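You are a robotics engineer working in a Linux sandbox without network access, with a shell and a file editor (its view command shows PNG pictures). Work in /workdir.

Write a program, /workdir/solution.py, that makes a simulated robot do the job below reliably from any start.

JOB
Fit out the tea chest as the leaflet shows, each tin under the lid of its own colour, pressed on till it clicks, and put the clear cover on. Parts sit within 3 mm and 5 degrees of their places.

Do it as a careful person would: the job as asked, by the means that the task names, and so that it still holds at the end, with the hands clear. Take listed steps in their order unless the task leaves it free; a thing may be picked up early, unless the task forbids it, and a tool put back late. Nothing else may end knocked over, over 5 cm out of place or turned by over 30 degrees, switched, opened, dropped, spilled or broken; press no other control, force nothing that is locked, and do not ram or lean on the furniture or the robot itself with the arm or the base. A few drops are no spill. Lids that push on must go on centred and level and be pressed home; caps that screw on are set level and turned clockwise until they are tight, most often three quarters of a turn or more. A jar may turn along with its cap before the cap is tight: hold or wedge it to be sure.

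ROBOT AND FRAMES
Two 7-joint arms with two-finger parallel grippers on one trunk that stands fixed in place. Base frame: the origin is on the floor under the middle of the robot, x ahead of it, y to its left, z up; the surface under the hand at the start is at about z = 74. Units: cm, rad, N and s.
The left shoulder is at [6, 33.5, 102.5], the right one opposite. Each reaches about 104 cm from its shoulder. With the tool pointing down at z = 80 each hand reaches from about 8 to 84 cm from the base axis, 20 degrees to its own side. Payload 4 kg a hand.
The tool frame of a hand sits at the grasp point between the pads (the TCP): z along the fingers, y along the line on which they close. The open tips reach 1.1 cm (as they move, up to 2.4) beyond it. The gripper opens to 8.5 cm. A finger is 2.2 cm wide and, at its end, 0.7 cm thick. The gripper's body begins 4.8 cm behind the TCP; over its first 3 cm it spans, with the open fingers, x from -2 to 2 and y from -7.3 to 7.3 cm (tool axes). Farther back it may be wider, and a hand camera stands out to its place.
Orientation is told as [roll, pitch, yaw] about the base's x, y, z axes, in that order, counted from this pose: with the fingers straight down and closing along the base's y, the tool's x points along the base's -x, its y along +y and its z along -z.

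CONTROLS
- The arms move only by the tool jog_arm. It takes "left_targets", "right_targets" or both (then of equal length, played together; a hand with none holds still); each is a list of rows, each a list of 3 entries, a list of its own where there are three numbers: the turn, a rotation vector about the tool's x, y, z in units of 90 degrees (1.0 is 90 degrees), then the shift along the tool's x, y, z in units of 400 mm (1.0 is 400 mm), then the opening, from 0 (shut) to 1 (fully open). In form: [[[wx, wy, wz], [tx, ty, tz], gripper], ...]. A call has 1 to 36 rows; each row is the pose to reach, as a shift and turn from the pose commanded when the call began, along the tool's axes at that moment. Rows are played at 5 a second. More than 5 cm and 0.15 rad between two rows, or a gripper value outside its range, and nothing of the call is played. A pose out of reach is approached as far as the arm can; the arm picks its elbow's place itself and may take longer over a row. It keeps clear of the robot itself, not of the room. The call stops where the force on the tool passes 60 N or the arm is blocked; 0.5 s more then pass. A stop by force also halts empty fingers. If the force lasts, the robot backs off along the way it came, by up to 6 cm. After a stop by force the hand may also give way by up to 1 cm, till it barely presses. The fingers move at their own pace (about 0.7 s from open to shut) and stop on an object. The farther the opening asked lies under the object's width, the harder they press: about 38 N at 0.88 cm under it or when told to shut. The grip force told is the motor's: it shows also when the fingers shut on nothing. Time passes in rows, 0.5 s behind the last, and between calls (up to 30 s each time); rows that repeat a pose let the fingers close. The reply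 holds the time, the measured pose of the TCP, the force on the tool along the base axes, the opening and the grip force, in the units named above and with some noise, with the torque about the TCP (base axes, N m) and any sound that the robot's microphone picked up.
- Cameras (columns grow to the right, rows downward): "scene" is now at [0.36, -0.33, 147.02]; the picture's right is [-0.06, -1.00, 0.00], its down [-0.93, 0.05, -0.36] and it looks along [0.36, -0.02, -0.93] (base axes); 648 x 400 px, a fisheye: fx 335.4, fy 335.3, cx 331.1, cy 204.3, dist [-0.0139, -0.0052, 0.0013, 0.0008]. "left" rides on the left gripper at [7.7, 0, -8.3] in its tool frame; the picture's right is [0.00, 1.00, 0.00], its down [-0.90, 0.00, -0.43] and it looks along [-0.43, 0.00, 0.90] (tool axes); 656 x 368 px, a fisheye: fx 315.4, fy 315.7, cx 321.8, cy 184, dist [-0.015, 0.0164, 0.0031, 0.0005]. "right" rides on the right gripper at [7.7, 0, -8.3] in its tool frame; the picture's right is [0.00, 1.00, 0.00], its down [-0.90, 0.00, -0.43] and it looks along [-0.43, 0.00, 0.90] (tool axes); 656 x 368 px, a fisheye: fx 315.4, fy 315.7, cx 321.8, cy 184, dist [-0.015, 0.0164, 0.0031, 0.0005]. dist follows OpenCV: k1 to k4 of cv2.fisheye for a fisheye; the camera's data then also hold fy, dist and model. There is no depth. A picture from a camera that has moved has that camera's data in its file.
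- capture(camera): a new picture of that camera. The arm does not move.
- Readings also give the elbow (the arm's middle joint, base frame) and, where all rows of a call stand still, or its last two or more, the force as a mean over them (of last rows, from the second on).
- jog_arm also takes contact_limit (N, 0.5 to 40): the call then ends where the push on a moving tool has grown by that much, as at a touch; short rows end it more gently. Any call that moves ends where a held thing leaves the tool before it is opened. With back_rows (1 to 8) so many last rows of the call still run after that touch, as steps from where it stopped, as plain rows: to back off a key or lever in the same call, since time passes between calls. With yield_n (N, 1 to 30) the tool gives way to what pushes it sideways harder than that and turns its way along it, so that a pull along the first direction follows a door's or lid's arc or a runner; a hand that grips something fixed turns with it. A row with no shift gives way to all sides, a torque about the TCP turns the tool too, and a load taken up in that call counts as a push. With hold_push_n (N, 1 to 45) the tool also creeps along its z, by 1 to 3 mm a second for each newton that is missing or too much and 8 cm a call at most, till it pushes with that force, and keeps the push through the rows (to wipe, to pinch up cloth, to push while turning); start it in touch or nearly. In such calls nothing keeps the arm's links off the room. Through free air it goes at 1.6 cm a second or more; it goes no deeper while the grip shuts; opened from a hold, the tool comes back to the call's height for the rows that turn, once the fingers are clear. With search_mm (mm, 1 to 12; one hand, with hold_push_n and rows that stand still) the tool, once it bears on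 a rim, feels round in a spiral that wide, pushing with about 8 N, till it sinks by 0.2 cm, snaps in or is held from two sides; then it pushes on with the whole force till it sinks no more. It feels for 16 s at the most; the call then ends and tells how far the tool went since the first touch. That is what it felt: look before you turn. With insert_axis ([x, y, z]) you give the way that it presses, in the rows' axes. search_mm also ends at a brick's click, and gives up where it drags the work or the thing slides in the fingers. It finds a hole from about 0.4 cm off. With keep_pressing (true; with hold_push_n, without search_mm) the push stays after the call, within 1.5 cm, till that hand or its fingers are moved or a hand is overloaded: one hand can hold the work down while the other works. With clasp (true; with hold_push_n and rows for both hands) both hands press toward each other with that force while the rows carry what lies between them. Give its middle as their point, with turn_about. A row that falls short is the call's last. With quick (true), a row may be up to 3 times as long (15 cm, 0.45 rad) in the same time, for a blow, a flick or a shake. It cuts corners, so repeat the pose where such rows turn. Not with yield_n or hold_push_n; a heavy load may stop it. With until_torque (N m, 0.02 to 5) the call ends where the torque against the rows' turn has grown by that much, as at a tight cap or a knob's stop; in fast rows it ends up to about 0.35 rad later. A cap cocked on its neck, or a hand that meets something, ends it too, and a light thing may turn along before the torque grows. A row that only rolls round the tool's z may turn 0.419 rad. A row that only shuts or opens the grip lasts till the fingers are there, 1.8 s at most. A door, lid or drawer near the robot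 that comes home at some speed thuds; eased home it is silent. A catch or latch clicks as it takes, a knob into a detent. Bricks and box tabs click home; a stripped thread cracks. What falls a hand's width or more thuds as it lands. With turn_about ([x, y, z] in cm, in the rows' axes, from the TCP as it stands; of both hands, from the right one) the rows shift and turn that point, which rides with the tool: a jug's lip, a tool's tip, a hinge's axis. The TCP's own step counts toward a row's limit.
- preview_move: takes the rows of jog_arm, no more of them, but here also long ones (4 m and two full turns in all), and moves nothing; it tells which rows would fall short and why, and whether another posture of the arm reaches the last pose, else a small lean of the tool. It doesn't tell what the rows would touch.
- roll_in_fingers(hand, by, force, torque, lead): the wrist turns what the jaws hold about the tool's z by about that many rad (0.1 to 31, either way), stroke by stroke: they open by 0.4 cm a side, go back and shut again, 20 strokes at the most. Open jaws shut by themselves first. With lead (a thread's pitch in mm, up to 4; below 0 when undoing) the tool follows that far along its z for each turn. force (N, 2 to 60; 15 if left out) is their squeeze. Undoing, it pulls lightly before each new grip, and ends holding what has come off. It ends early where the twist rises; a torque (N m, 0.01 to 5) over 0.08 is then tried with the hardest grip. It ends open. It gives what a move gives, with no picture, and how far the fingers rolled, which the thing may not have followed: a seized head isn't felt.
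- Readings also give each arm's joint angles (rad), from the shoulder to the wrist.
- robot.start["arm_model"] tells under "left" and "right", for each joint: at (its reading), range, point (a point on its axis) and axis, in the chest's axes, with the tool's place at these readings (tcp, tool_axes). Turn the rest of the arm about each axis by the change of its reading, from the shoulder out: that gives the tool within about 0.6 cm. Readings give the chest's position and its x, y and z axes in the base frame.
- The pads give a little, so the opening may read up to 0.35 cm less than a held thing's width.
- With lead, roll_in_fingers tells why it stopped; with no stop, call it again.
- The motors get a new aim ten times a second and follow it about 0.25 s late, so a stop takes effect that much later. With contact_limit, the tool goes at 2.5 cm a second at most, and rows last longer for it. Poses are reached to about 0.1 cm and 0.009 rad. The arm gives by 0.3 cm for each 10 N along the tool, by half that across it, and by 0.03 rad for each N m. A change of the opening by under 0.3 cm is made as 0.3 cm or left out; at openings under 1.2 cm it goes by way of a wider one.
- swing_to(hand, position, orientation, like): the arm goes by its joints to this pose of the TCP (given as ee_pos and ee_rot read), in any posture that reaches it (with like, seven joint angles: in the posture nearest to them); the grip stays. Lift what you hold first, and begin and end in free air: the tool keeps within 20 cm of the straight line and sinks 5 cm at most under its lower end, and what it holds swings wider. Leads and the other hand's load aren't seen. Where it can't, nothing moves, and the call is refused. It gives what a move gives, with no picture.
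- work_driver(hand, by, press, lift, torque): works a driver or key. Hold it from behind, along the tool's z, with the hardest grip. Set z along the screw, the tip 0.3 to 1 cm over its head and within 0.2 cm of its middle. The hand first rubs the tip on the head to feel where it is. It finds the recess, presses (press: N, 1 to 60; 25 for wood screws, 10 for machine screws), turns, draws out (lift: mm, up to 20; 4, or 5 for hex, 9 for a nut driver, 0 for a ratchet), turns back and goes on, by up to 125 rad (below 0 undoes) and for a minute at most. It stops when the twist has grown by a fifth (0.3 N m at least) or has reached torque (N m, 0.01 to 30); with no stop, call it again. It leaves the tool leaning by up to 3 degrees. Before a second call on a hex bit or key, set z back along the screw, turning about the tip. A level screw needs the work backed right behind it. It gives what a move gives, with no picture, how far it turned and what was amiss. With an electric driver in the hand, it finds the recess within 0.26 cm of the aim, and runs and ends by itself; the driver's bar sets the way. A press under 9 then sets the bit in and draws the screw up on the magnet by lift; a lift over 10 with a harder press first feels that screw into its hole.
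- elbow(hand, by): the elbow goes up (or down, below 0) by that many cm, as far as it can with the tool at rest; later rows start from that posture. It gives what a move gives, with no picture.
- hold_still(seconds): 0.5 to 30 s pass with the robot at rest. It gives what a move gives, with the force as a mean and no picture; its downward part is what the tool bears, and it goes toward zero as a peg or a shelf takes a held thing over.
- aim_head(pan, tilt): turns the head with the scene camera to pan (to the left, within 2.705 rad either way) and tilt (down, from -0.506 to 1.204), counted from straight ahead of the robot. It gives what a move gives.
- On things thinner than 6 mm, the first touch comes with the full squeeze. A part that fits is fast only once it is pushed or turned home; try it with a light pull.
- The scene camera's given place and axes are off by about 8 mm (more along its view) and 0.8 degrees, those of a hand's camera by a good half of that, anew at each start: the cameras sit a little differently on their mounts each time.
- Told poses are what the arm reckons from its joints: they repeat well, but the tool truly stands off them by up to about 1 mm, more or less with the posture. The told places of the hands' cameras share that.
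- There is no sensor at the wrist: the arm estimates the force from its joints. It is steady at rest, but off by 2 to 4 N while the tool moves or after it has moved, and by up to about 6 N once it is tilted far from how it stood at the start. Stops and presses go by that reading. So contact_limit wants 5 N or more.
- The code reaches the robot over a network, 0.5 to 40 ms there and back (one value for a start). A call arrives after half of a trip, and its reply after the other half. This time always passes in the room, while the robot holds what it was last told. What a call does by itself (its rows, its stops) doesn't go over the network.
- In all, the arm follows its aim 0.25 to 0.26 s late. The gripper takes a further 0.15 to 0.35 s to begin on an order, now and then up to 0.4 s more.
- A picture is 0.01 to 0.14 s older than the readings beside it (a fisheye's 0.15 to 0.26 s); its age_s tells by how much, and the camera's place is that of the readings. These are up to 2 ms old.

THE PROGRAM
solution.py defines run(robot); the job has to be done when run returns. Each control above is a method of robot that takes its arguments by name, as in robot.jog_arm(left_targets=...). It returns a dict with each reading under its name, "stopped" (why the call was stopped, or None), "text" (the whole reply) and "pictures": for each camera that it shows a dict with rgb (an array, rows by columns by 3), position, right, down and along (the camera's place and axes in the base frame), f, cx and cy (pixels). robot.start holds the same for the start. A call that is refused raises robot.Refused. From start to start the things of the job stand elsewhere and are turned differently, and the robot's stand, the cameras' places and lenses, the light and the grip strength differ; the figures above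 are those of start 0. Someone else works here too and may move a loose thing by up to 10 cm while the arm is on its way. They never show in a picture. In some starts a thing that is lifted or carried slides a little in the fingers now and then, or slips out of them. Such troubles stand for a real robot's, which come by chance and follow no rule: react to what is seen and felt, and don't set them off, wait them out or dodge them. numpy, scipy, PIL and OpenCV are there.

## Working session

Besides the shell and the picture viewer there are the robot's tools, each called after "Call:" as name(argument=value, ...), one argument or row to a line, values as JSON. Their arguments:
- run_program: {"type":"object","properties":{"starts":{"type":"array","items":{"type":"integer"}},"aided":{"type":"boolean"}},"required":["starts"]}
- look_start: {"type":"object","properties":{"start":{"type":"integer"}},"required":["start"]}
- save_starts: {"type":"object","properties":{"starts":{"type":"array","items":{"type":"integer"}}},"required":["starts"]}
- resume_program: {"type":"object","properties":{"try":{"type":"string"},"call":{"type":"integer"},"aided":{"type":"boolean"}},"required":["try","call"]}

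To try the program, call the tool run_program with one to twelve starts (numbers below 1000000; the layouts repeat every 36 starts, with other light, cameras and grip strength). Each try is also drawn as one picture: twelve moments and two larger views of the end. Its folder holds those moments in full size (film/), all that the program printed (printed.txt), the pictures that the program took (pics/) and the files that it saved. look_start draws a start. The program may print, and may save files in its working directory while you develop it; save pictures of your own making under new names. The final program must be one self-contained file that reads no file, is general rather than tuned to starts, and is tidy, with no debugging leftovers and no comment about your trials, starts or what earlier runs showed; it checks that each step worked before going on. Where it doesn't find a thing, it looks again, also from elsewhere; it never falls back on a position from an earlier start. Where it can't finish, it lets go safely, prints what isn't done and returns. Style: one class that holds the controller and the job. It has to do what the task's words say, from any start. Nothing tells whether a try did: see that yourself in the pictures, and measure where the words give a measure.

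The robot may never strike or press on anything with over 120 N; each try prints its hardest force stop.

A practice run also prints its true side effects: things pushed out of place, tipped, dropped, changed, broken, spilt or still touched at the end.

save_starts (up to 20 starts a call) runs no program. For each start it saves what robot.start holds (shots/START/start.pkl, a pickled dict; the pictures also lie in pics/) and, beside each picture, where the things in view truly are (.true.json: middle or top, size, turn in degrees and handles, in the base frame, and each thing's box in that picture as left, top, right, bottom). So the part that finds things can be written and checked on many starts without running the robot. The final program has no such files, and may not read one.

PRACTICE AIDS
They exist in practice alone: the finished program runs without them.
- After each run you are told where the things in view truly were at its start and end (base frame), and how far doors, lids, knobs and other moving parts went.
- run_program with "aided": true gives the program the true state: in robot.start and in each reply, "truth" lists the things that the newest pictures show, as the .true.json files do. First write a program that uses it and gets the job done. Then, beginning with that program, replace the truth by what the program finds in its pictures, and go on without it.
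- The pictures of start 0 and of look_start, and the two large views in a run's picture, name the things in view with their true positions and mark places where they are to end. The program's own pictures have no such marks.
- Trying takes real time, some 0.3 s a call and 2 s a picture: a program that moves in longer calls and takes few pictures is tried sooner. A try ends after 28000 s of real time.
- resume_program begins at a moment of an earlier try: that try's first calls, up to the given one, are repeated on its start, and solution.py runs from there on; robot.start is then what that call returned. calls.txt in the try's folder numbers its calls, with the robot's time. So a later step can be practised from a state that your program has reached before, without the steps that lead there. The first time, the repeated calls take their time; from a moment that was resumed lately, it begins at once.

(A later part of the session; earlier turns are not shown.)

```bash
cd /workdir; sed -n 1,620p dev/job.py
```

```text
"""Fit out the tea chest as its leaflet shows: dividers, tins, lids, scoop, cover.

Lengths are in cm, angles in rad. A pose is a 4x4 matrix. A part's frame has its origin in the
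middle of its underside, z up. The chest's x points to the scoop's bay and its y to the back row.
"""
import itertools
import re
from types import SimpleNamespace

import cv2
import numpy as np
from scipy.ndimage import gaussian_filter1d
from scipy.spatial.transform import Rotation

PI = np.pi
UP = np.array([0.0, 0.0, 1.0])
CIRCLE = np.arange(24) * PI / 12
inv = np.linalg.inv
norm = np.linalg.norm

# The robot.
SIDE = {"left": 1, "right": -1}
TOOL_DOWN = np.diag([-1.0, 1.0, -1.0, 1.0])
SHOULDER = np.array([6.0, 33.3, 102.5])
UPPER_ARM, FOREARM, WRIST_LENGTH = 42.1, 31.4, 30.95
REACH_MIN, REACH_MAX, STEEPEST = 25.5, 72.3, 1.42
CAMERA_PLACE, CAMERA_TILT = (7.7, 0.0, -8.25), 0.445
TABLE = 74.0
TABLE_HALF, TABLE_FROM_LEAFLET = np.array([40, 60]), (3, -20, 0)
CLEAR, FAR = TABLE + 8.0, 200.0
ELBOW_UP = [0.0, 0.3, 0.0, 1.5, 0.0, 1.4, 0.0]

# The kit, as the leaflet shows it.
FLOOR, LEDGE, RIM = 0.75, 2.72, 4.2
BASE_HALF, LIP_HALF, INSIDE_HALF = (13.65, 8.05), (12.75, 7.13), (11.84, 6.24)
SLOTS = (-5.6, 0.9, 7.4)
LONG_PLACE, SCOOP_PLACE = -1.85, 10.15
CELLS = {"red": (-8.85, 3.25), "green": (-2.35, 3.25), "yellow": (4.15, 3.25),
         "blue": (-8.85, -3.25), "white": (-2.35, -3.25), "purple": (4.15, -3.25)}
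HALF_LENGTH = {"short": 6.55, "long": 10.3}
RACK_ROWS, RACK_FLOOR = (-4.5, -1.5, 1.5, 4.5), 1.8
LID_SEAT = 4.1
SCOOP_TILT, BOWL_PLAY = 0.29, 0.42

# Solids of a thing: middle x, y, half length, half width, corner radius, bottom, top.
SOLIDS = {
    "short": [(0, 0, 6.55, 0.25, 0, 0, 3.4)],
    "long": [(0, 0, 10.3, 0.25, 0, 0, 3.4)],
    "tin": [(0, 0, 0, 0, 2.6, 0, 4.1), (0, 0, 0, 0, 2.45, 4.1, 5.2)],
    "lid": [(0, 0, 0, 0, 2.75, 0, 1.3)],
    "scoop": [(-1.4, 0, 3.6, 0.6, 0, 0, 1.6), (3.55, 0, 0, 0, 1.35, 0, 2.2)],
    "cover": [(0, 0, 3.0, 0.7, 0, 4.5, 6.0), (0, 0, 13.45, 7.85, 0, 0, 4.5)],
    "rack": [(0, 0, 5.8, 6.2, 0, 0, 1.8), (-4.9, 0, 0.8, 5.7, 0, 1.8, 2.8),
             (4.9, 0, 0.8, 5.7, 0, 1.8, 2.8)],
    "leaflet": [(0, 8.5 + d / 2, 21, 8.5 - d / 2, 0, 0, 1.75 * (d + 1)) for d in range(15)],
    "chest": [(0, 0, *BASE_HALF, 0, 0, FLOOR)] + [
        wall for (a, b), top in ((BASE_HALF, LEDGE), (LIP_HALF, RIM)) for s in (-1, 1) for wall in (
            (s * (a + INSIDE_HALF[0]) / 2, 0, (a - INSIDE_HALF[0]) / 2, b, 0, 0, top),
            (0, s * (b + INSIDE_HALF[1]) / 2, a, (b - INSIDE_HALF[1]) / 2, 0, 0, top))],
}
HAND_BODY = [(0, 0, 2, 7.3, 0, -7.8, -4.8), (0, 0, 0, 0, 4.5, -24, -7.8), (8.25, 0, 2.25, 5, 0, -12, -6)]
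ROUND = ("tin", "lid")
# Narrow gaps that tell which way round a thing is: a point in each, and the direction across it.
GAPS = {
    "chest": [(x, y, RIM, 1, 0, 0) for x in SLOTS for y in (-6.4, 6.4)] + [(-12.0, 0, RIM, 0, 1, 0)],
    "short": [(0, 0, z, 1, 0, 0) for z in (2.3, 2.7, 3.1)],
    "long": [(x - LONG_PLACE, 0, z, 1, 0, 0) for x in SLOTS for z in (0.3, 0.7, 1.1)],
}
# Where the fingertips take a part: x, z, the tool's yaw, and how much that way is to be avoided.
GRASPS = {**{kind: [(0, 1.9, 0, 0), (0, 1.9, PI, 0)] for kind in HALF_LENGTH},
          "tin": [(0, 4.2, 0, 0)], "lid": [(0, 0.25, 0, 0)], "scoop": [(-3.8, 0.7, PI, 0), (-3.8, 0.7, 0, 3)],
          "cover": [(0, 4.7, k * PI / 2, 1.5 * (k % 2)) for k in range(4)]}
# Width between the pads when held, the extra opening on the way in, and how deep a part goes in.
WIDTH = {"short": 0.5, "long": 0.5, "tin": 4.9, "lid": 5.5, "scoop": 1.2, "cover": 1.4}
GAP = {"short": 1.4, "long": 1.4, "tin": 2.0, "lid": 1.6, "scoop": 1.8, "cover": 2.0}
DEPTH = {"short": 3.45, "long": 3.45, "tin": 3.45, "lid": 1.1, "scoop": 3.45, "cover": 3.5}
# The heights above its place at which a divider enters slots, and above which a part counts as jammed.
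ENTRIES = {"short": (3.45,), "long": (3.45, 1.7)}
JAMMED = {"short": 1.1, "long": 2.0, "tin": 0.7, "lid": 0.7, "scoop": 0.3, "cover": 1.0}
# Where to seek a part in the chest that is not at its place, and the share of edges that a thing must show.
STRAYS = {"scoop": [(x, y) for y in (0, 0.5, 1) for x in (0, -0.5, 0.5, -1, 1)],
          **{kind: [(0, 0), (0.3, 0), (-0.3, 0), (0, 0.3), (0, -0.3)] for kind in ROUND}}
SEEN = 0.42
# The share of a fallen part that the pictures must show for it to be plainly there, or to be worth a try.
PLAIN, FAINT = 0.3, 0.15
# How high over its place a part may be measured and still count as seated.
SEATED = 0.4
# The cost above which a pinch is not worth trying.
HOPELESS = 16

# Colours in log units from the table's: red less green, blue less green, darkest, brightest.
COLOURS = [
    ("table", 0, 0, -0.7, 0.3), ("table", 0.09, 0.05, -0.1, 0.3),
    ("red", 1.3, 0.05, -1.0, 0), ("green", -0.42, -0.42, -1.0, 0),
    ("yellow", 0.4, -1.05, -0.5, 0.45), ("blue", -0.35, 0.62, -0.9, 0),
    ("purple", 0.56, 0.75, -0.8, 0.1), ("white", 0.25, 0.06, 0, 0.9),
    ("wood", 0.62, -0.32, -1.2, 0.1), ("wood", 0.78, -0.6, -1.7, -0.6),
    ("pale", 0.4, -0.22, -0.15, 0.7), ("tea", 0.43, 0.01, -0.85, -0.5),
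    ("tea", 0.13, -0.31, -0.55, -0.25), ("brass", 0.2, -0.75, -1.1, -0.5),
    ("brass", 0.7, -1.35, -1.4, -0.3), ("dark", 0.13, 0.09, -2.5, -0.9),
]
# Kinds of edge, told by what falls from its inner to its outer side.
REDNESS, BRIGHTNESS, DARKNESS, HUE, ANY = range(5)


class TeaChestJob:
    """Sees, plans and moves; holds all that is known of the things on the table."""

    def __init__(self, robot):
        self.robot = robot
        self.state = dict(robot.start)
        self.opening = {hand: 8.5 for hand in SIDE}
        self.held = {hand: None for hand in SIDE}
        self.table = np.array([60, 0, TABLE])
        self.searches = 0
        self.clicked = False
        mount = np.eye(4)
        mount[:3, :3] = Rotation.from_euler("zy", [PI / 2, -CAMERA_TILT]).as_matrix()
        mount[:3, 3] = CAMERA_PLACE
        self.mount = {hand: mount for hand in SIDE}
        self.chest, self.rack, self.leaflet = (self.thing(k) for k in ("chest", "rack", "leaflet"))
        self.dividers = [self.thing("short", home=(x, 0, FLOOR, PI / 2)) for x in SLOTS]
        self.dividers.append(self.thing("long", home=(LONG_PLACE, 0, FLOOR)))
        self.tins = {c: self.thing("tin", c, (*at, FLOOR)) for c, at in CELLS.items()}
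        self.lids = {c: self.thing("lid", c, (*at, FLOOR + LID_SEAT)) for c, at in CELLS.items()}
        self.scoop = self.thing("scoop", home=(SCOOP_PLACE, 0, FLOOR, PI / 2))
        self.cover = self.thing("cover", home=(0, 0, LEDGE))
        self.parts = [*self.dividers, *self.tins.values(), *self.lids.values(),
                      self.scoop, self.cover]

    def thing(self, kind, colour=None, home=()):
        """A part's stage is ready (it stands upright), astray (it may lie anyhow), placed or done."""
        name = f"{kind} divider" if kind in HALF_LENGTH else f"{colour} {kind}" if colour else kind
        return SimpleNamespace(kind=kind, colour=colour, name=name, home=self.frame(*home), pose=None,
                               stage="ready", racked=kind in HALF_LENGTH, hand=None, grasp=None,
                               grip=None, fast=False, doubt=None, jams=0, missed=[])

    # ---------------------------------------------------------------- geometry

    @staticmethod
    def frame(x=0.0, y=0.0, z=0.0, yaw=0.0, pitch=0.0, roll=0.0):
        pose = np.eye(4)
        pose[:3, :3] = Rotation.from_euler("xyz", [roll, pitch, yaw]).as_matrix()
        pose[:3, 3] = x, y, z
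        return pose

    @staticmethod
    def figures(pose):
        """The x, y, z, yaw, pitch and roll that frame() makes this pose of."""
        return np.r_[pose[:3, 3], np.arctan2(pose[1, 0], pose[0, 0]), -np.arcsin(np.clip(pose[2, 0], -1, 1)),
                     np.arctan2(pose[2, 1], pose[2, 2])]

    @staticmethod
    def apply(pose, points):
        return np.asarray(points, float) @ pose[:3, :3].T + pose[:3, 3]

    def turned(self, pose, point, *angles):
        """The pose, turned about a point of its own by this yaw, pitch and roll."""
        return pose @ self.frame(*point, *angles) @ self.frame(*-np.asarray(point, float))

    def raised(self, pose, by):
        return self.frame(z=by) @ pose

    @staticmethod
    def tip(width):
        """How far the fingertips reach beyond the TCP at this opening."""
        return np.sqrt(5.71 ** 2 - (width / 2 - 0.55) ** 2) - 3.26

    def hand_solids(self, width):
        """The fingers and their links, in the tool's frame."""
        tip, half = self.tip(width), width / 2
        return [solid for s in (-1, 1) for solid in (
            (0, s * (half + 0.35), 1.25, 0.45, 0, tip - 4, tip + 0.1),
            (0, s * (half + 1.0), 0.9, 0.45, 0, tip - 4, tip - 0.9),
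            (0, s * (half + 2.2), 2.1, 2.3, 0, -8, tip - 3.3))]

    def hand_points(self, width):
        """Outer points of the hand and its camera, in the tool's frame."""
        tip, half = self.tip(width), width / 2
        fingers = [(x, s * (half + y), tip - back) for x in np.linspace(-1.1, 1.1, 5) for s in (-1, 1)
                   for back, thick in ((0, 0.7), (0.6, 0.9), (1.2, 1.3), (2.1, 1.7), (3, 2.2))
                   for y in (0, thick)]
        rows = [(0, 2, half + 3.3, tip - 4.2), (0, 2, 7.3, -4.8), (0, 2, 7.3, -7.8),
                *((0, 4.5, 4.5, z) for z in (-9, -12.5, -16, -20)),
                *((8.25, 2.25, 5, z) for z in (-6, -9, -12))]
        body = [(x + i * a, j * b, z) for x, a, b, z in rows for i in (-1, 0, 1) for j in (-1, 0, 1)
                if j or z < -4.5]
        return np.array(fingers + body)

    @staticmethod
    def skin(solids, spacing):
        """Points spread over the faces of solids: place, outward normal, area, number of the solid."""
        def steps(half):
            count = int(np.ceil(2 * half / spacing))
            return ((np.arange(count) + 0.5) * 2 / count - 1) * half, 2 * half / count

        rows = []
        for number, (x, y, a, b, radius, low, high) in enumerate(solids):
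            middle, size = np.array([x, y, (low + high) / 2]), (a + radius, b + radius, (high - low) / 2)
            for axis in (2,) if radius else (0, 1, 2):
                (us, du), (vs, dv) = steps(size[axis - 2]), steps(size[axis - 1])
                normal, first, second = np.roll(np.eye(3), -axis, 0)
                rows += [(*(middle + s * size[axis] * normal + u * first + v * second), *(s * normal),
                          du * dv, number) for s in (-1, 1) for u in us for v in vs
                         if not radius or np.hypot(u, v) < radius]
            if radius:
                (arcs, du), (zs, dv) = steps(PI * radius), steps(size[2])
                normals = [np.array([np.cos(t), np.sin(t), 0]) for t in arcs / radius]
                rows += [(*(middle + radius * n + z * UP), *n, du * dv, number) for n in normals for z in zs]
        return np.array(rows)

    @staticmethod
    def opaque(thing):
        """The solids of a thing that show in a picture; of the cover that is only the handle."""
        return SOLIDS[thing.kind][:1] if thing.kind == "cover" else SOLIDS[thing.kind]

    def middle(self, thing):
        """The middle of what shows of a thing, in its own frame."""
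        return np.array([0, 0, (self.opaque(thing)[0][5] + self.opaque(thing)[-1][6]) / 2])

    def known(self, but):
        """All other things whose place is known."""
        things = self.chest, self.rack, self.leaflet, *self.parts
        return [thing for thing in things if thing.pose is not None and thing is not but]

    def scenery(self, but):
        return [(thing.pose, SOLIDS[thing.kind]) for thing in self.known(but)]

    def clearance(self, points, scenery):
        """Each point's distance from the nearest solid."""
        least = np.full(points.shape[:-1], 99.0)
        for pose, solids in scenery:
            p = self.apply(inv(pose), points)
            for x, y, a, b, radius, low, high in solids:
                d = np.abs(p[..., :2] - (x, y)) - (a, b)
                side = norm(np.maximum(d, 0), axis=-1) + np.minimum(d.max(-1), 0) - radius
                over = np.maximum(p[..., 2] - high, low - p[..., 2])
                outside = np.hypot(np.maximum(side, 0), np.maximum(over, 0))
                least = np.minimum(least, outside + np.minimum(np.maximum(side, over), 0))
        return least

    def sight(self, eye, points, scenery):
        """What share of the way from the eye to each point is free of solids."""
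        free = np.ones(len(points))
        for pose, solids in scenery:
            back = inv(pose)
            origin = self.apply(back, eye)
            ray = self.apply(back, points) - origin
            ray[np.abs(ray) < 1e-9] = 1e-9
            for x, y, a, b, radius, low, high in solids:
                near = (np.array([x - a - radius, y - b - radius, low]) - origin) / ray
                far = (np.array([x + a + radius, y + b + radius, high]) - origin) / ray
                enter = np.maximum(np.minimum(near, far).max(1), 0)
                leave = np.minimum(np.maximum(near, far).min(1), 1)
                if radius:
                    offset, flat = origin[:2] - (x, y), (ray[:, :2] ** 2).sum(1)
                    middle = -(ray[:, :2] @ offset) / flat
                    half = np.sqrt(np.maximum(middle ** 2 - (offset @ offset - radius ** 2) / flat, 0))
                    enter, leave = np.maximum(enter, middle - half), np.minimum(leave, middle + half)
                free = np.minimum(free, np.where((leave - enter) * norm(ray, axis=1) > 0.03, enter, 1))
        return free

    def hidden(self, eye, points, scenery):
        return self.sight(eye, points, scenery) < 1

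    # ---------------------------------------------------------------- pictures

    def look(self, camera):
        """A new picture with what is needed to measure in it."""
        return self.view_of(camera, self.robot.capture(camera=camera)["pictures"][camera])

    def view_of(self, camera, picture):
        """A picture with its camera's pose, and with the solids (blinds) behind which it shows nothing."""
        view = SimpleNamespace(camera=camera, lens=picture, rgb=picture["rgb"].astype(np.float32),
                               shares=None, blinds=[])
        if camera == "scene":
            view.pose = np.eye(4)
            view.pose[:3] = np.column_stack([picture[k] for k in ("right", "down", "along", "position")])
        else:
            view.tool = self.tool(camera)
            view.pose = view.tool @ self.mount[camera]
            view.blinds = [(view.tool, self.hand_solids(self.state[camera + "_width"]))]
        return view

    def past_load(self, view):
        """The view, with what its hand holds counted among the things that hide others."""
        part = self.held[view.camera]
        view.blinds += [(view.tool @ part.grip, self.opaque(part))] if part else []
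        return view

    @staticmethod
    def project(view, points, pose=None):
< truncated lines 293-383 >
... [(HALF_LENGTH[d.kind], y) for d, y in zip(self.dividers, RACK_ROWS) if d.racked]
        return [(border(5.0, 5.4, 1.2, 5), ["wood", "pale"]),
                (np.vstack([grid(np.array([-0.93, -0.6, -0.25, 0.25, 0.6, 0.93]) * half, [y], [5.1])
                            for half, y in racked]), ["pale"]),
                (grid((-9.5, -8, 8, 9.5), [RACK_ROWS[-1]], (3.9, 4.9)), ["pale"]),
                (np.r_[grid((-8.2, 8.2), RACK_ROWS[:2], [3.5]), grid((-4, 0, 4), [-8.3], [1.5]),
                       grid((-11.6, 11.6), [RACK_ROWS[-1]], [4.2])], ["table"])]

    def match(self, view, marks, places, height):
        """How well the colours fit with the thing at each of these x, y and yaw: 0 to 1."""
        shares = self.colour_shares(view)
        turn = np.exp(1j * places[:, 2:])
        score = np.ones(len(places))
        for points, names in marks:
            flat = places[:, :1] + 1j * places[:, 1:2] + turn * (points[:, 0] + 1j * points[:, 1])
            world = np.stack([flat.real, flat.imag, np.broadcast_to(points[:, 2] + height, flat.shape)], -1)
            pixels = self.project(view, world)
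            seen = self.inside(view, pixels, 2)
            seen &= ~self.hidden(view.pose[:3, 3], world.reshape(-1, 3), view.blinds).reshape(seen.shape)
            values = np.clip(self.sample(sum(shares[n] for n in names), pixels), 0, 1)
            score *= (values * seen).sum(1) / np.maximum(seen.sum(1), 0.6 * len(points))
        return score ** (1 / len(marks))

    def spots(self, step, near=None, within=0.0):
        """A grid of x and y over the table; with `near`, over the part of it round that point."""
        axes = [middle + np.arange(-half, half, step) for middle, half in zip(self.table, TABLE_HALF + 3)]
        spots = np.stack(np.meshgrid(*axes), -1).reshape(-1, 2)
        if near is None:
            return spots
        distance = np.abs(spots - near[:2]).max(1)
        return spots[distance < distance.min() + within]

    def search(self, view, thing, near=None, within=13.0, height=TABLE):
        """The pose at which the thing's colours fit the picture best, and how well."""
        marks, eye = self.marks(thing), view.pose[:3, 3]
        is_round = thing.kind in ROUND
        step = 1.5 if thing.kind in ("chest", "leaflet") else 0.8
        yaws = np.arange(1 if is_round else 36) * PI / 18
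        if thing.kind == "leaflet":
            yaws = np.linspace(-0.3, 0.3, 7) - PI / 2
        elif thing is self.rack and not self.dividers[0].racked:
            step, yaws = 0.4, np.linspace(-0.7, 0.7, 21) + self.figures(thing.pose)[3]
        spots = self.spots(step, near, within)

        def rate(places, groups):
            if is_round:
                places[:, 2] = np.arctan2(eye[1] - places[:, 1], eye[0] - places[:, 0])
            return np.concatenate([self.match(view, groups, places[i:i + 20000], height)
                                   for i in range(0, len(places), 20000)])

        def vacant(spots):
            """Which spots do not put the thing on another that it could be taken for."""
            alike = ("tin",) if thing.kind == "tin" else ("chest", "rack", "scoop")
            others = [(t.pose, SOLIDS[t.kind]) for t in self.known(thing) if t.kind in alike]
            room = self.clearance(np.insert(spots, 2, height + 0.3, axis=1), others)
            return room > {"tin": 1, "scoop": -0.2, "rack": 3, "cover": 5.5}.get(thing.kind, -np.inf)

        spots = spots[vacant(spots)]
        if thing.kind == "tin":
            # Right under the camera a tin hides its coloured side.
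            spots = spots[norm(spots - eye[:2], axis=1) > 2.6 + 0.12 * (eye[2] - height)]
        if thing is not self.leaflet and self.leaflet.pose is not None:
            across, behind, _ = self.apply(inv(self.leaflet.pose), np.insert(spots, 2, height, axis=1)).T
            spots = spots[(np.abs(across) > 21) | (behind < 0)]
        points, names = marks[0]
        seeds = np.column_stack([spots, np.zeros(len(spots))])
        if thing.kind not in ("chest", "leaflet"):
            middle = np.array([(x, y, points[0, 2]) for x in (-1, 0, 1) for y in (-1, 0, 1)])
            spots = spots[np.argsort(-rate(seeds, [(middle, names)]))[:2500]]
        places = np.array([(*spot, yaw) for spot in spots for yaw in yaws])
        if thing is self.scoop:
            places = places[vacant(places[:, :2] - 4 * np.c_[np.cos(places[:, 2]), np.sin(places[:, 2])])]
        places = places[np.argsort(-rate(places, [(points[::3], names)]))[:6000]]
        best = places[np.argsort(-rate(places, marks))[:12]]
        steps = np.array([(x, y, t) for x in (-1, 0, 1) for y in (-1, 0, 1) for t in (-1, 0, 1)])
        for size in (0.6, 0.4, 0.3, 0.15):
            places = (best[:, None] + steps * size * (step, step, 0.15)).reshape(-1, 3)
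            scores = rate(places, marks).reshape(len(best), -1)
            best = places.reshape(len(best), -1, 3)[np.arange(len(best)), scores.argmax(1)]
        x, y, yaw = best[scores.max(1).argmax()]
        return self.frame(x, y, height, yaw), scores.max()

    # ---------------------------------------------------------------- finding a part that has fallen

    @staticmethod
    def paints(thing):
        """The colours of a thing's first solid, and of its second one where they differ."""
        own = ["yellow", "brass"] if thing.colour == "yellow" else [thing.colour]
        return {"tin": [own, ["tea"]], "lid": [own],
                "short": [["pale", "wood"]], "long": [["pale", "wood"]],
                "scoop": [["wood"], ["brass", "yellow"]],
                "leaflet": [[colour[0] for colour in COLOURS]]}.get(thing.kind, [["wood"]])

    def depths(self, view, scenery):
        """A picture of how far these solids are from the camera, up to FAR."""
        height, width = view.rgb.shape[:2]
        lens = view.lens
        pixels = np.dstack(np.meshgrid(range(0, width, 2), range(0, height, 2))).reshape(-1, 2) + 0.5
        flat = (pixels - (lens["cx"], lens["cy"])) / (lens["f"], lens["fy"])
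        radius = norm(flat, axis=1, keepdims=True) + 1e-9
        angle = radius / np.polyval([*lens["dist"][::-1], 1], radius ** 2)
        ends = self.apply(view.pose, FAR * np.c_[flat / radius * np.sin(angle), np.cos(angle)])
        depths = FAR * self.sight(view.pose[:3, 3], ends, scenery).reshape(height // 2, -1)
        return cv2.resize(depths, (width, height), interpolation=cv2.INTER_NEAREST)

    def evidence(self, view, part):
        """How far each pixel speaks for each of the part's paints, and the depth of known things.

        A colour says nothing where a known thing has it too, nor beyond the table's edge.
        """
        shares = self.colour_shares(view)
        others = [(sum(self.paints(t), []), self.depths(view, [(t.pose, self.opaque(t))])) for t in self.known(part)]
        top = self.depths(view, [(self.frame(*self.table), [(0, 0, *TABLE_HALF - 1.5, 0, -1, 0)])])
        others.append((list(shares), np.minimum(self.depths(view, view.blinds), FAR - (top == FAR))))
        nearest = np.min([depths for _, depths in others], 0)
        maps = []
        for names in self.paints(part):
            telling = 0
            for name in names:
                alike = np.any([depths < np.minimum(nearest + 0.1, FAR)
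                                for paints, depths in others if name in paints], 0)
                telling += shares[name] * (1 - cv2.dilate(alike.astype(np.uint8), np.ones((7, 7))))
            maps.append(telling ** 2 - 0.4 * (1 - sum(shares[name] for name in names)))
        return np.dstack(maps), nearest

    def agreement(self, clues, skin, turns, places, blur):
        """For a skin at each of these turns and places: the area that fits the pictures, and all its area in them."""
        world = np.einsum("nij,pj->npi", turns, skin[:, :3]) + places[:, None]
        normals = np.einsum("nij,pj->npi", turns, skin[:, 3:6])
        fitting, whole = 0, 1e-6
        for view, maps, depths in clues:
            rays = view.pose[:3, 3] - world
            distances = norm(rays, axis=-1)
            pixels = self.project(view, world)
            areas = skin[:, 6] * np.maximum((normals * rays).sum(-1) / distances, 0)
            at = tuple(np.clip(np.round(pixels[..., ::-1]), 0, np.array(depths.shape) - 1).astype(int).T)
            seen = self.inside(view, pixels, 2) & (distances < depths[at].T + 0.5)
            blurred = cv2.GaussianBlur(maps, (0, 0), blur * view.lens["f"] / np.median(distances))
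            values = np.atleast_3d(blurred)[(*at, skin[:, 7:].astype(int))].T
            fitting, whole = fitting + (areas * seen * values).sum(1), whole + areas.sum(1)
        return fitting - whole * np.maximum(TABLE - world[..., 2].min(1), 0) / 2, whole

    def search_fallen(self, views, part, near=None, within=20.0):
        """The pose, in any attitude, at which the part's colours fit the pictures best, and how well."""
        solids, middle = self.opaque(part), self.middle(part)
        skin = self.skin(solids, 0.45)
        skin = skin[self.clearance(skin[:, :3] + 0.05 * skin[:, 3:6], [(np.eye(4), solids)]) > 0]
        if part.kind == "tin":
            skin = skin[(skin[:, 7] == 0) | (skin[:, 5] > 0)]
        skin[:, :3] -= middle
        squares = np.abs(skin[:, :3]).max(0) ** 2
        levers = np.sqrt(squares.sum() - squares)
        clues = [(view, *self.evidence(view, part)) for view in views]

        spots = np.vstack([np.insert(self.spots(1.0, near, within), 2, TABLE + z, axis=1)
                           for z in np.arange(0.5, middle[2] + 7)])
        specks = np.array([(0, 0, 0, *UP, 1, paint) for paint in range(len(self.paints(part)))])
        likely = self.agreement([(view, maps.clip(0), depths) for view, maps, depths in clues], specks,
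                                np.tile(np.eye(3), (len(spots), 1, 1)), spots, 0.8)[0]
        spots = spots[np.argsort(-likely)[:300]]
        random = np.random.default_rng(self.searches)
        self.searches += 1
        turns = Rotation.random(6000, random_state=random)
        places, kin = spots[random.integers(len(spots), size=6000)], 1
        for size, keep in zip(np.geomspace(1.5, 0.08, 30), np.geomspace(80, 4, 30).astype(int)):
            some = random.permutation(skin)[:int(120 / min(size, 1))]
            fitting, whole = self.agreement(clues, some, turns.as_matrix(), places, max(0.4 * size, 0.12))
            scores = fitting - 0.2 * whole
            best = scores.reshape(-1, kin).argmax(1) + np.arange(0, len(scores), kin)
            best, kin = best[np.argsort(-scores[best])[:keep]], 30
            nudges = random.normal(size=(keep * kin, 6)) * size * random.random((keep * kin, 1))
            nudges[::kin] = 0
            turns = turns[best.repeat(kin)] * Rotation.from_rotvec(nudges[:, 3:] / levers)
            places = places[best.repeat(kin)] + nudges[:, :3]
        pose = self.frame(*places[0])
        pose[:3, :3] = turns[0].as_matrix()
        return pose @ self.frame(*-middle), fitting[best[0]] / whole[best[0]]

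    def lights(self, views, thing, points):
        """For each view the log of the red light at these points, and which of them it shows."""
        others = [(t.pose, self.opaque(t)) for t in self.known(thing)]
        for view in views:
            pixels = self.project(view, points)
            hidden = self.hidden(view.pose[:3, 3], points.reshape(-1, 3) + 0.2 * UP, others + view.blinds)
            yield (np.log(self.sample(view.rgb, pixels)[..., 0].clip(0) + 6),
                   self.inside(view, pixels, 3) & ~hidden.reshape(points.shape[:-1]))

    def gap_contrast(self, views, thing, pose):
        """How much darker than their sides the thing's slots or notches are, at this pose."""
        gaps = np.array(GAPS[thing.kind])
        points = self.apply(pose, gaps[:, None, :3] + np.array([[-0.8], [0], [0.8]]) * gaps[:, None, 3:])
        return sum((np.minimum(light[:, 0], light[:, 2]) - light[:, 1])[seen.all(1)].sum()
                   for light, seen in self.lights(views, thing, points))

    def hollowness(self, views, part, pose):
        """Above 0 if the side of a lid or of the scoop's bowl that should be open shows an inner wall."""
        x, z, radius, way = (0, 0, 2.4, -1) if part.kind == "lid" else (3.55, 2.2, 0.7, 1)
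        points = self.apply(pose, [[(x + r * np.cos(a), r * np.sin(a), z) for a in CIRCLE]
                                   for r in radius * np.array([0.4, 0.7, 0.85, 1])])
        total = 0.0
        for view, (light, seen) in zip(views, self.lights(views, part, points)):
            ray = view.pose[:3, 3] - points[0, 0]
            if way * ray @ pose[:3, 2] > 0.3 * norm(ray) and seen.mean() > 0.5:
                total += min(np.ptp(np.percentile(light[seen], (4, 60))), 0.4) - 0.15
        return total

    def settled(self, views, part, pose):
        """A rough pose put the right way round, and flat on the table if it is nearly so."""
        middle = self.middle(part)
        if part.kind in ROUND or part is self.cover:
            x, y, z = pose[:3, 2 * (part.kind in ROUND)]
            pitch = np.arccos(np.clip(z, -1, 1)) - (part is self.cover) * PI / 2
            pose = self.frame(*self.apply(pose, middle), np.arctan2(y, x), pitch) @ self.frame(*-middle)
        if part.kind in HALF_LENGTH:
            ways = [self.turned(pose, middle, yaw, 0, roll) @ self.frame(x) for yaw in (0, PI)
                    for roll in (0, PI) for x in np.linspace(-0.6, 0.6, 7)]
            pose = max(ways, key=lambda p: self.gap_contrast(views, part, p))
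        elif part.kind in ("lid", "scoop"):
            pose = max((pose, self.turned(pose, middle, 0, 0, PI)), key=lambda p: self.hollowness(views, part, p))
        elif part is self.cover:
            fits = [self.fit(views, part, self.turned(pose, middle, 0, 0, roll), (0.3, 0.3, 0.3, 0.05, 0.05, 0.15),
                             (8, 6, 4, 3, 2), self.frame(*middle))[:2] for roll in (0, -0.2, 0.2, -0.4, 0.4)]
            pose = max([(pose, 0.6), *fits], key=lambda fit: fit[1])[0]
        level = self.frame(*self.apply(pose, middle))
        axis = pose[:3, np.abs(pose[2, :3]).argmax()]
        level[:3, :3] = Rotation.from_rotvec(np.cross(axis * np.sign(axis[2]), UP)).as_matrix() @ pose[:3, :3]
        level = level @ self.frame(*-middle)
        level = self.raised(level, TABLE - self.apply(level, self.skin(SOLIDS[part.kind], 0.7)[:, :3])[:, 2].min())
        points = self.skin(self.opaque(part), 0.7)[:, :3]
        return level if norm(self.apply(level - pose, points), axis=1).max() < 0.55 else pose

    # ---------------------------------------------------------------- measuring things by edges

    @staticmethod
    def box_edges(eye, x, a, b, z, back, front, inward=False):
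        """Points on the four level edges of a box at height z: place, tangent, outward, kind.

        An edge is of the kind `front` where the face under it shows, and else of the kind `back`.
```

```bash
cd /workdir; sed -n 290,386p dev/job.py
```

```text
    @staticmethod
    def project(view, points, pose=None):
        pose = view.pose if pose is None else pose
        q = (points - pose[:3, 3]) @ pose[:3, :3]
        radius = np.hypot(q[..., 0], q[..., 1]) + 1e-9
        angle = np.arctan2(radius, q[..., 2])
        lens = view.lens
        scale = angle * np.polyval([*lens["dist"][::-1], 1], angle ** 2) / radius
        return np.stack([lens["cx"] + lens["f"] * scale * q[..., 0],
                         lens["cy"] + lens["fy"] * scale * q[..., 1]], -1)

    @staticmethod
    def inside(view, pixels, margin):
        height, width = view.rgb.shape[:2]
        offset = np.abs(pixels - (width / 2, height / 2))
        return ((offset < (width / 2 - margin, height / 2 - margin)).all(-1)
                & (norm(offset, axis=-1) < 0.5 * width))

    @staticmethod
    def sample(image, pixels):
        flat = pixels.reshape(len(pixels), -1, 2).astype(np.float32)
        values = cv2.remap(image, flat[..., 0], flat[..., 1], cv2.INTER_CUBIC,
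                           borderMode=cv2.BORDER_REPLICATE)
        return values.reshape(pixels.shape[:-1] + image.shape[2:])

    def colour_shares(self, view):
        """For each colour a picture of how well the pixels match it, balanced on the table."""
        if view.shares is None:
            log = np.log(cv2.GaussianBlur(view.rgb, (0, 0), 0.7) + 6)
            red, blue, light = log[..., 0] - log[..., 1], log[..., 2] - log[..., 1], log.mean(2)
            tones, spots = np.dstack([red, blue, light]), np.insert(self.spots(2.0), 2, TABLE, axis=1)
            pixels = self.project(view, spots)
            bare = self.inside(view, pixels, 4)
            bare &= ~self.hidden(view.pose[:3, 3], spots, view.blinds + self.scenery(None))
            table = np.median(self.sample(tones, pixels[bare]) if bare.any() else tones.reshape(-1, 3), 0)
            for radius in (0.1, 0.07):
                on = (np.hypot(red - table[0], 1.3 * (blue - table[1])) < radius) & (light > table[2] - 0.7)
                table = np.median(tones[on], 0) if on.any() else table
            red, blue, light = (tones - table).transpose(2, 0, 1)
            likeness = {}
            for name, r, b, darkest, brightest in COLOURS:
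                spread = 0.06 + 0.15 * np.hypot(r, b)
                miss = ((red - r) ** 2 + (blue - b) ** 2) / spread ** 2
                miss += ((light - np.clip(light, darkest, brightest)) / 0.15) ** 2
                likeness[name] = np.maximum(likeness.get(name, 0), np.exp(-miss / 2))
            total = sum(likeness.values()) + 1e-3
            view.shares = {name: (v / total).astype(np.float32) for name, v in likeness.items()}
        return view.shares

    # ---------------------------------------------------------------- finding things by colour

    def marks(self, thing):
        """Groups of points on and round a thing, each with the colours to be seen there.

        The x axis of a round thing is taken to point at the camera.
        """
        def grid(xs, ys, zs):
            return np.array([(x, y, z) for x in xs for y in ys for z in zs], float)

        def ring(radius, z, span=PI, x=0.0, n=12):
            a = (np.arange(n) + 0.5) / n * 2 * span - span
            return np.column_stack([x + radius * np.cos(a), radius * np.sin(a), np.full(n, z)])

        def border(a, b, z, n=5):
            steps = np.linspace(-0.85, 0.85, n)
            return np.r_[grid(a * steps, (-b, b), [z]), grid((-a, a), b * steps, [z])]

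        paint = self.paints(thing)[0]
        if thing.kind == "tin":
            return [(np.r_[ring(1.9, 5.1), ring(0.8, 5.1, n=3)], ["tea"]),
                    (np.vstack([ring(2.6, z, 1.0, n=5) for z in (0.6, 2.0, 3.4)]), paint),
                    (ring(3.5, 0, 1.6, n=8), ["table", "wood", "pale"])]
        if thing.kind == "lid":
            return [(np.r_[ring(2.3, 1.3), ring(1.0, 1.3, n=4)], paint),
                    (ring(3.8, 0.6), ["table", "wood", "pale", "tea"])]
        if thing.kind == "scoop":
            return [(grid(np.linspace(-4.4, 1.2, 6), (-0.25, 0.25), [1.1]), ["wood"]),
                    (ring(0.8, 1.6, x=3.55, n=8), ["brass", "yellow"]),
                    (np.r_[grid((-4, -2, 0), (-1.9, 1.9), [0.8]), grid([-6.2], [0], [0.9])], ["table"]),
                    (ring(2.8, 1.1, 2.0, 3.55, 6), ["table", "wood"])]
        if thing.kind == "cover":
            return [(grid(np.linspace(-2.5, 2.5, 6), (-0.3, 0.3), [5.4]), ["wood"]),
                    (border(4.3, 2.0, 5.2, 3), ["table", "white"]),
                    (grid((-4.3, 4.3), (-0.4, 0.4), [5.2]), ["table", "white"])]
        if thing.kind == "chest":
            return [(np.r_[border(12.3, 6.7, RIM, 7), border(13.0, 7.4, 1.0, 7)], ["wood"]),
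                    (np.r_[border(15.2, 9.6, 0), border(14.4, 8.8, RIM)], ["table"])]
        if thing.kind == "leaflet":
            across, slope = np.linspace(-19, 19, 9), np.linspace(0.8, 3, 3)
            return [(grid(across, [0.3], [0.5]), ["white"]), (grid(across, [-0.7], [0]), ["table"]),
                    (np.vstack([grid((-20.4, 20.4), [d], [1.73 * d]) for d in slope]), ["white"]),
                    (np.vstack([grid((-21.8, 21.8), [d], [1.73 * d]) for d in slope]), ["table"])]
        racked = [(HALF_LENGTH[d.kind], y) for d, y in zip(self.dividers, RACK_ROWS) if d.racked]
        return [(border(5.0, 5.4, 1.2, 5), ["wood", "pale"]),
                (np.vstack([grid(np.array([-0.93, -0.6, -0.25, 0.25, 0.6, 0.93]) * half, [y], [5.1])
                            for half, y in racked]), ["pale"]),
```

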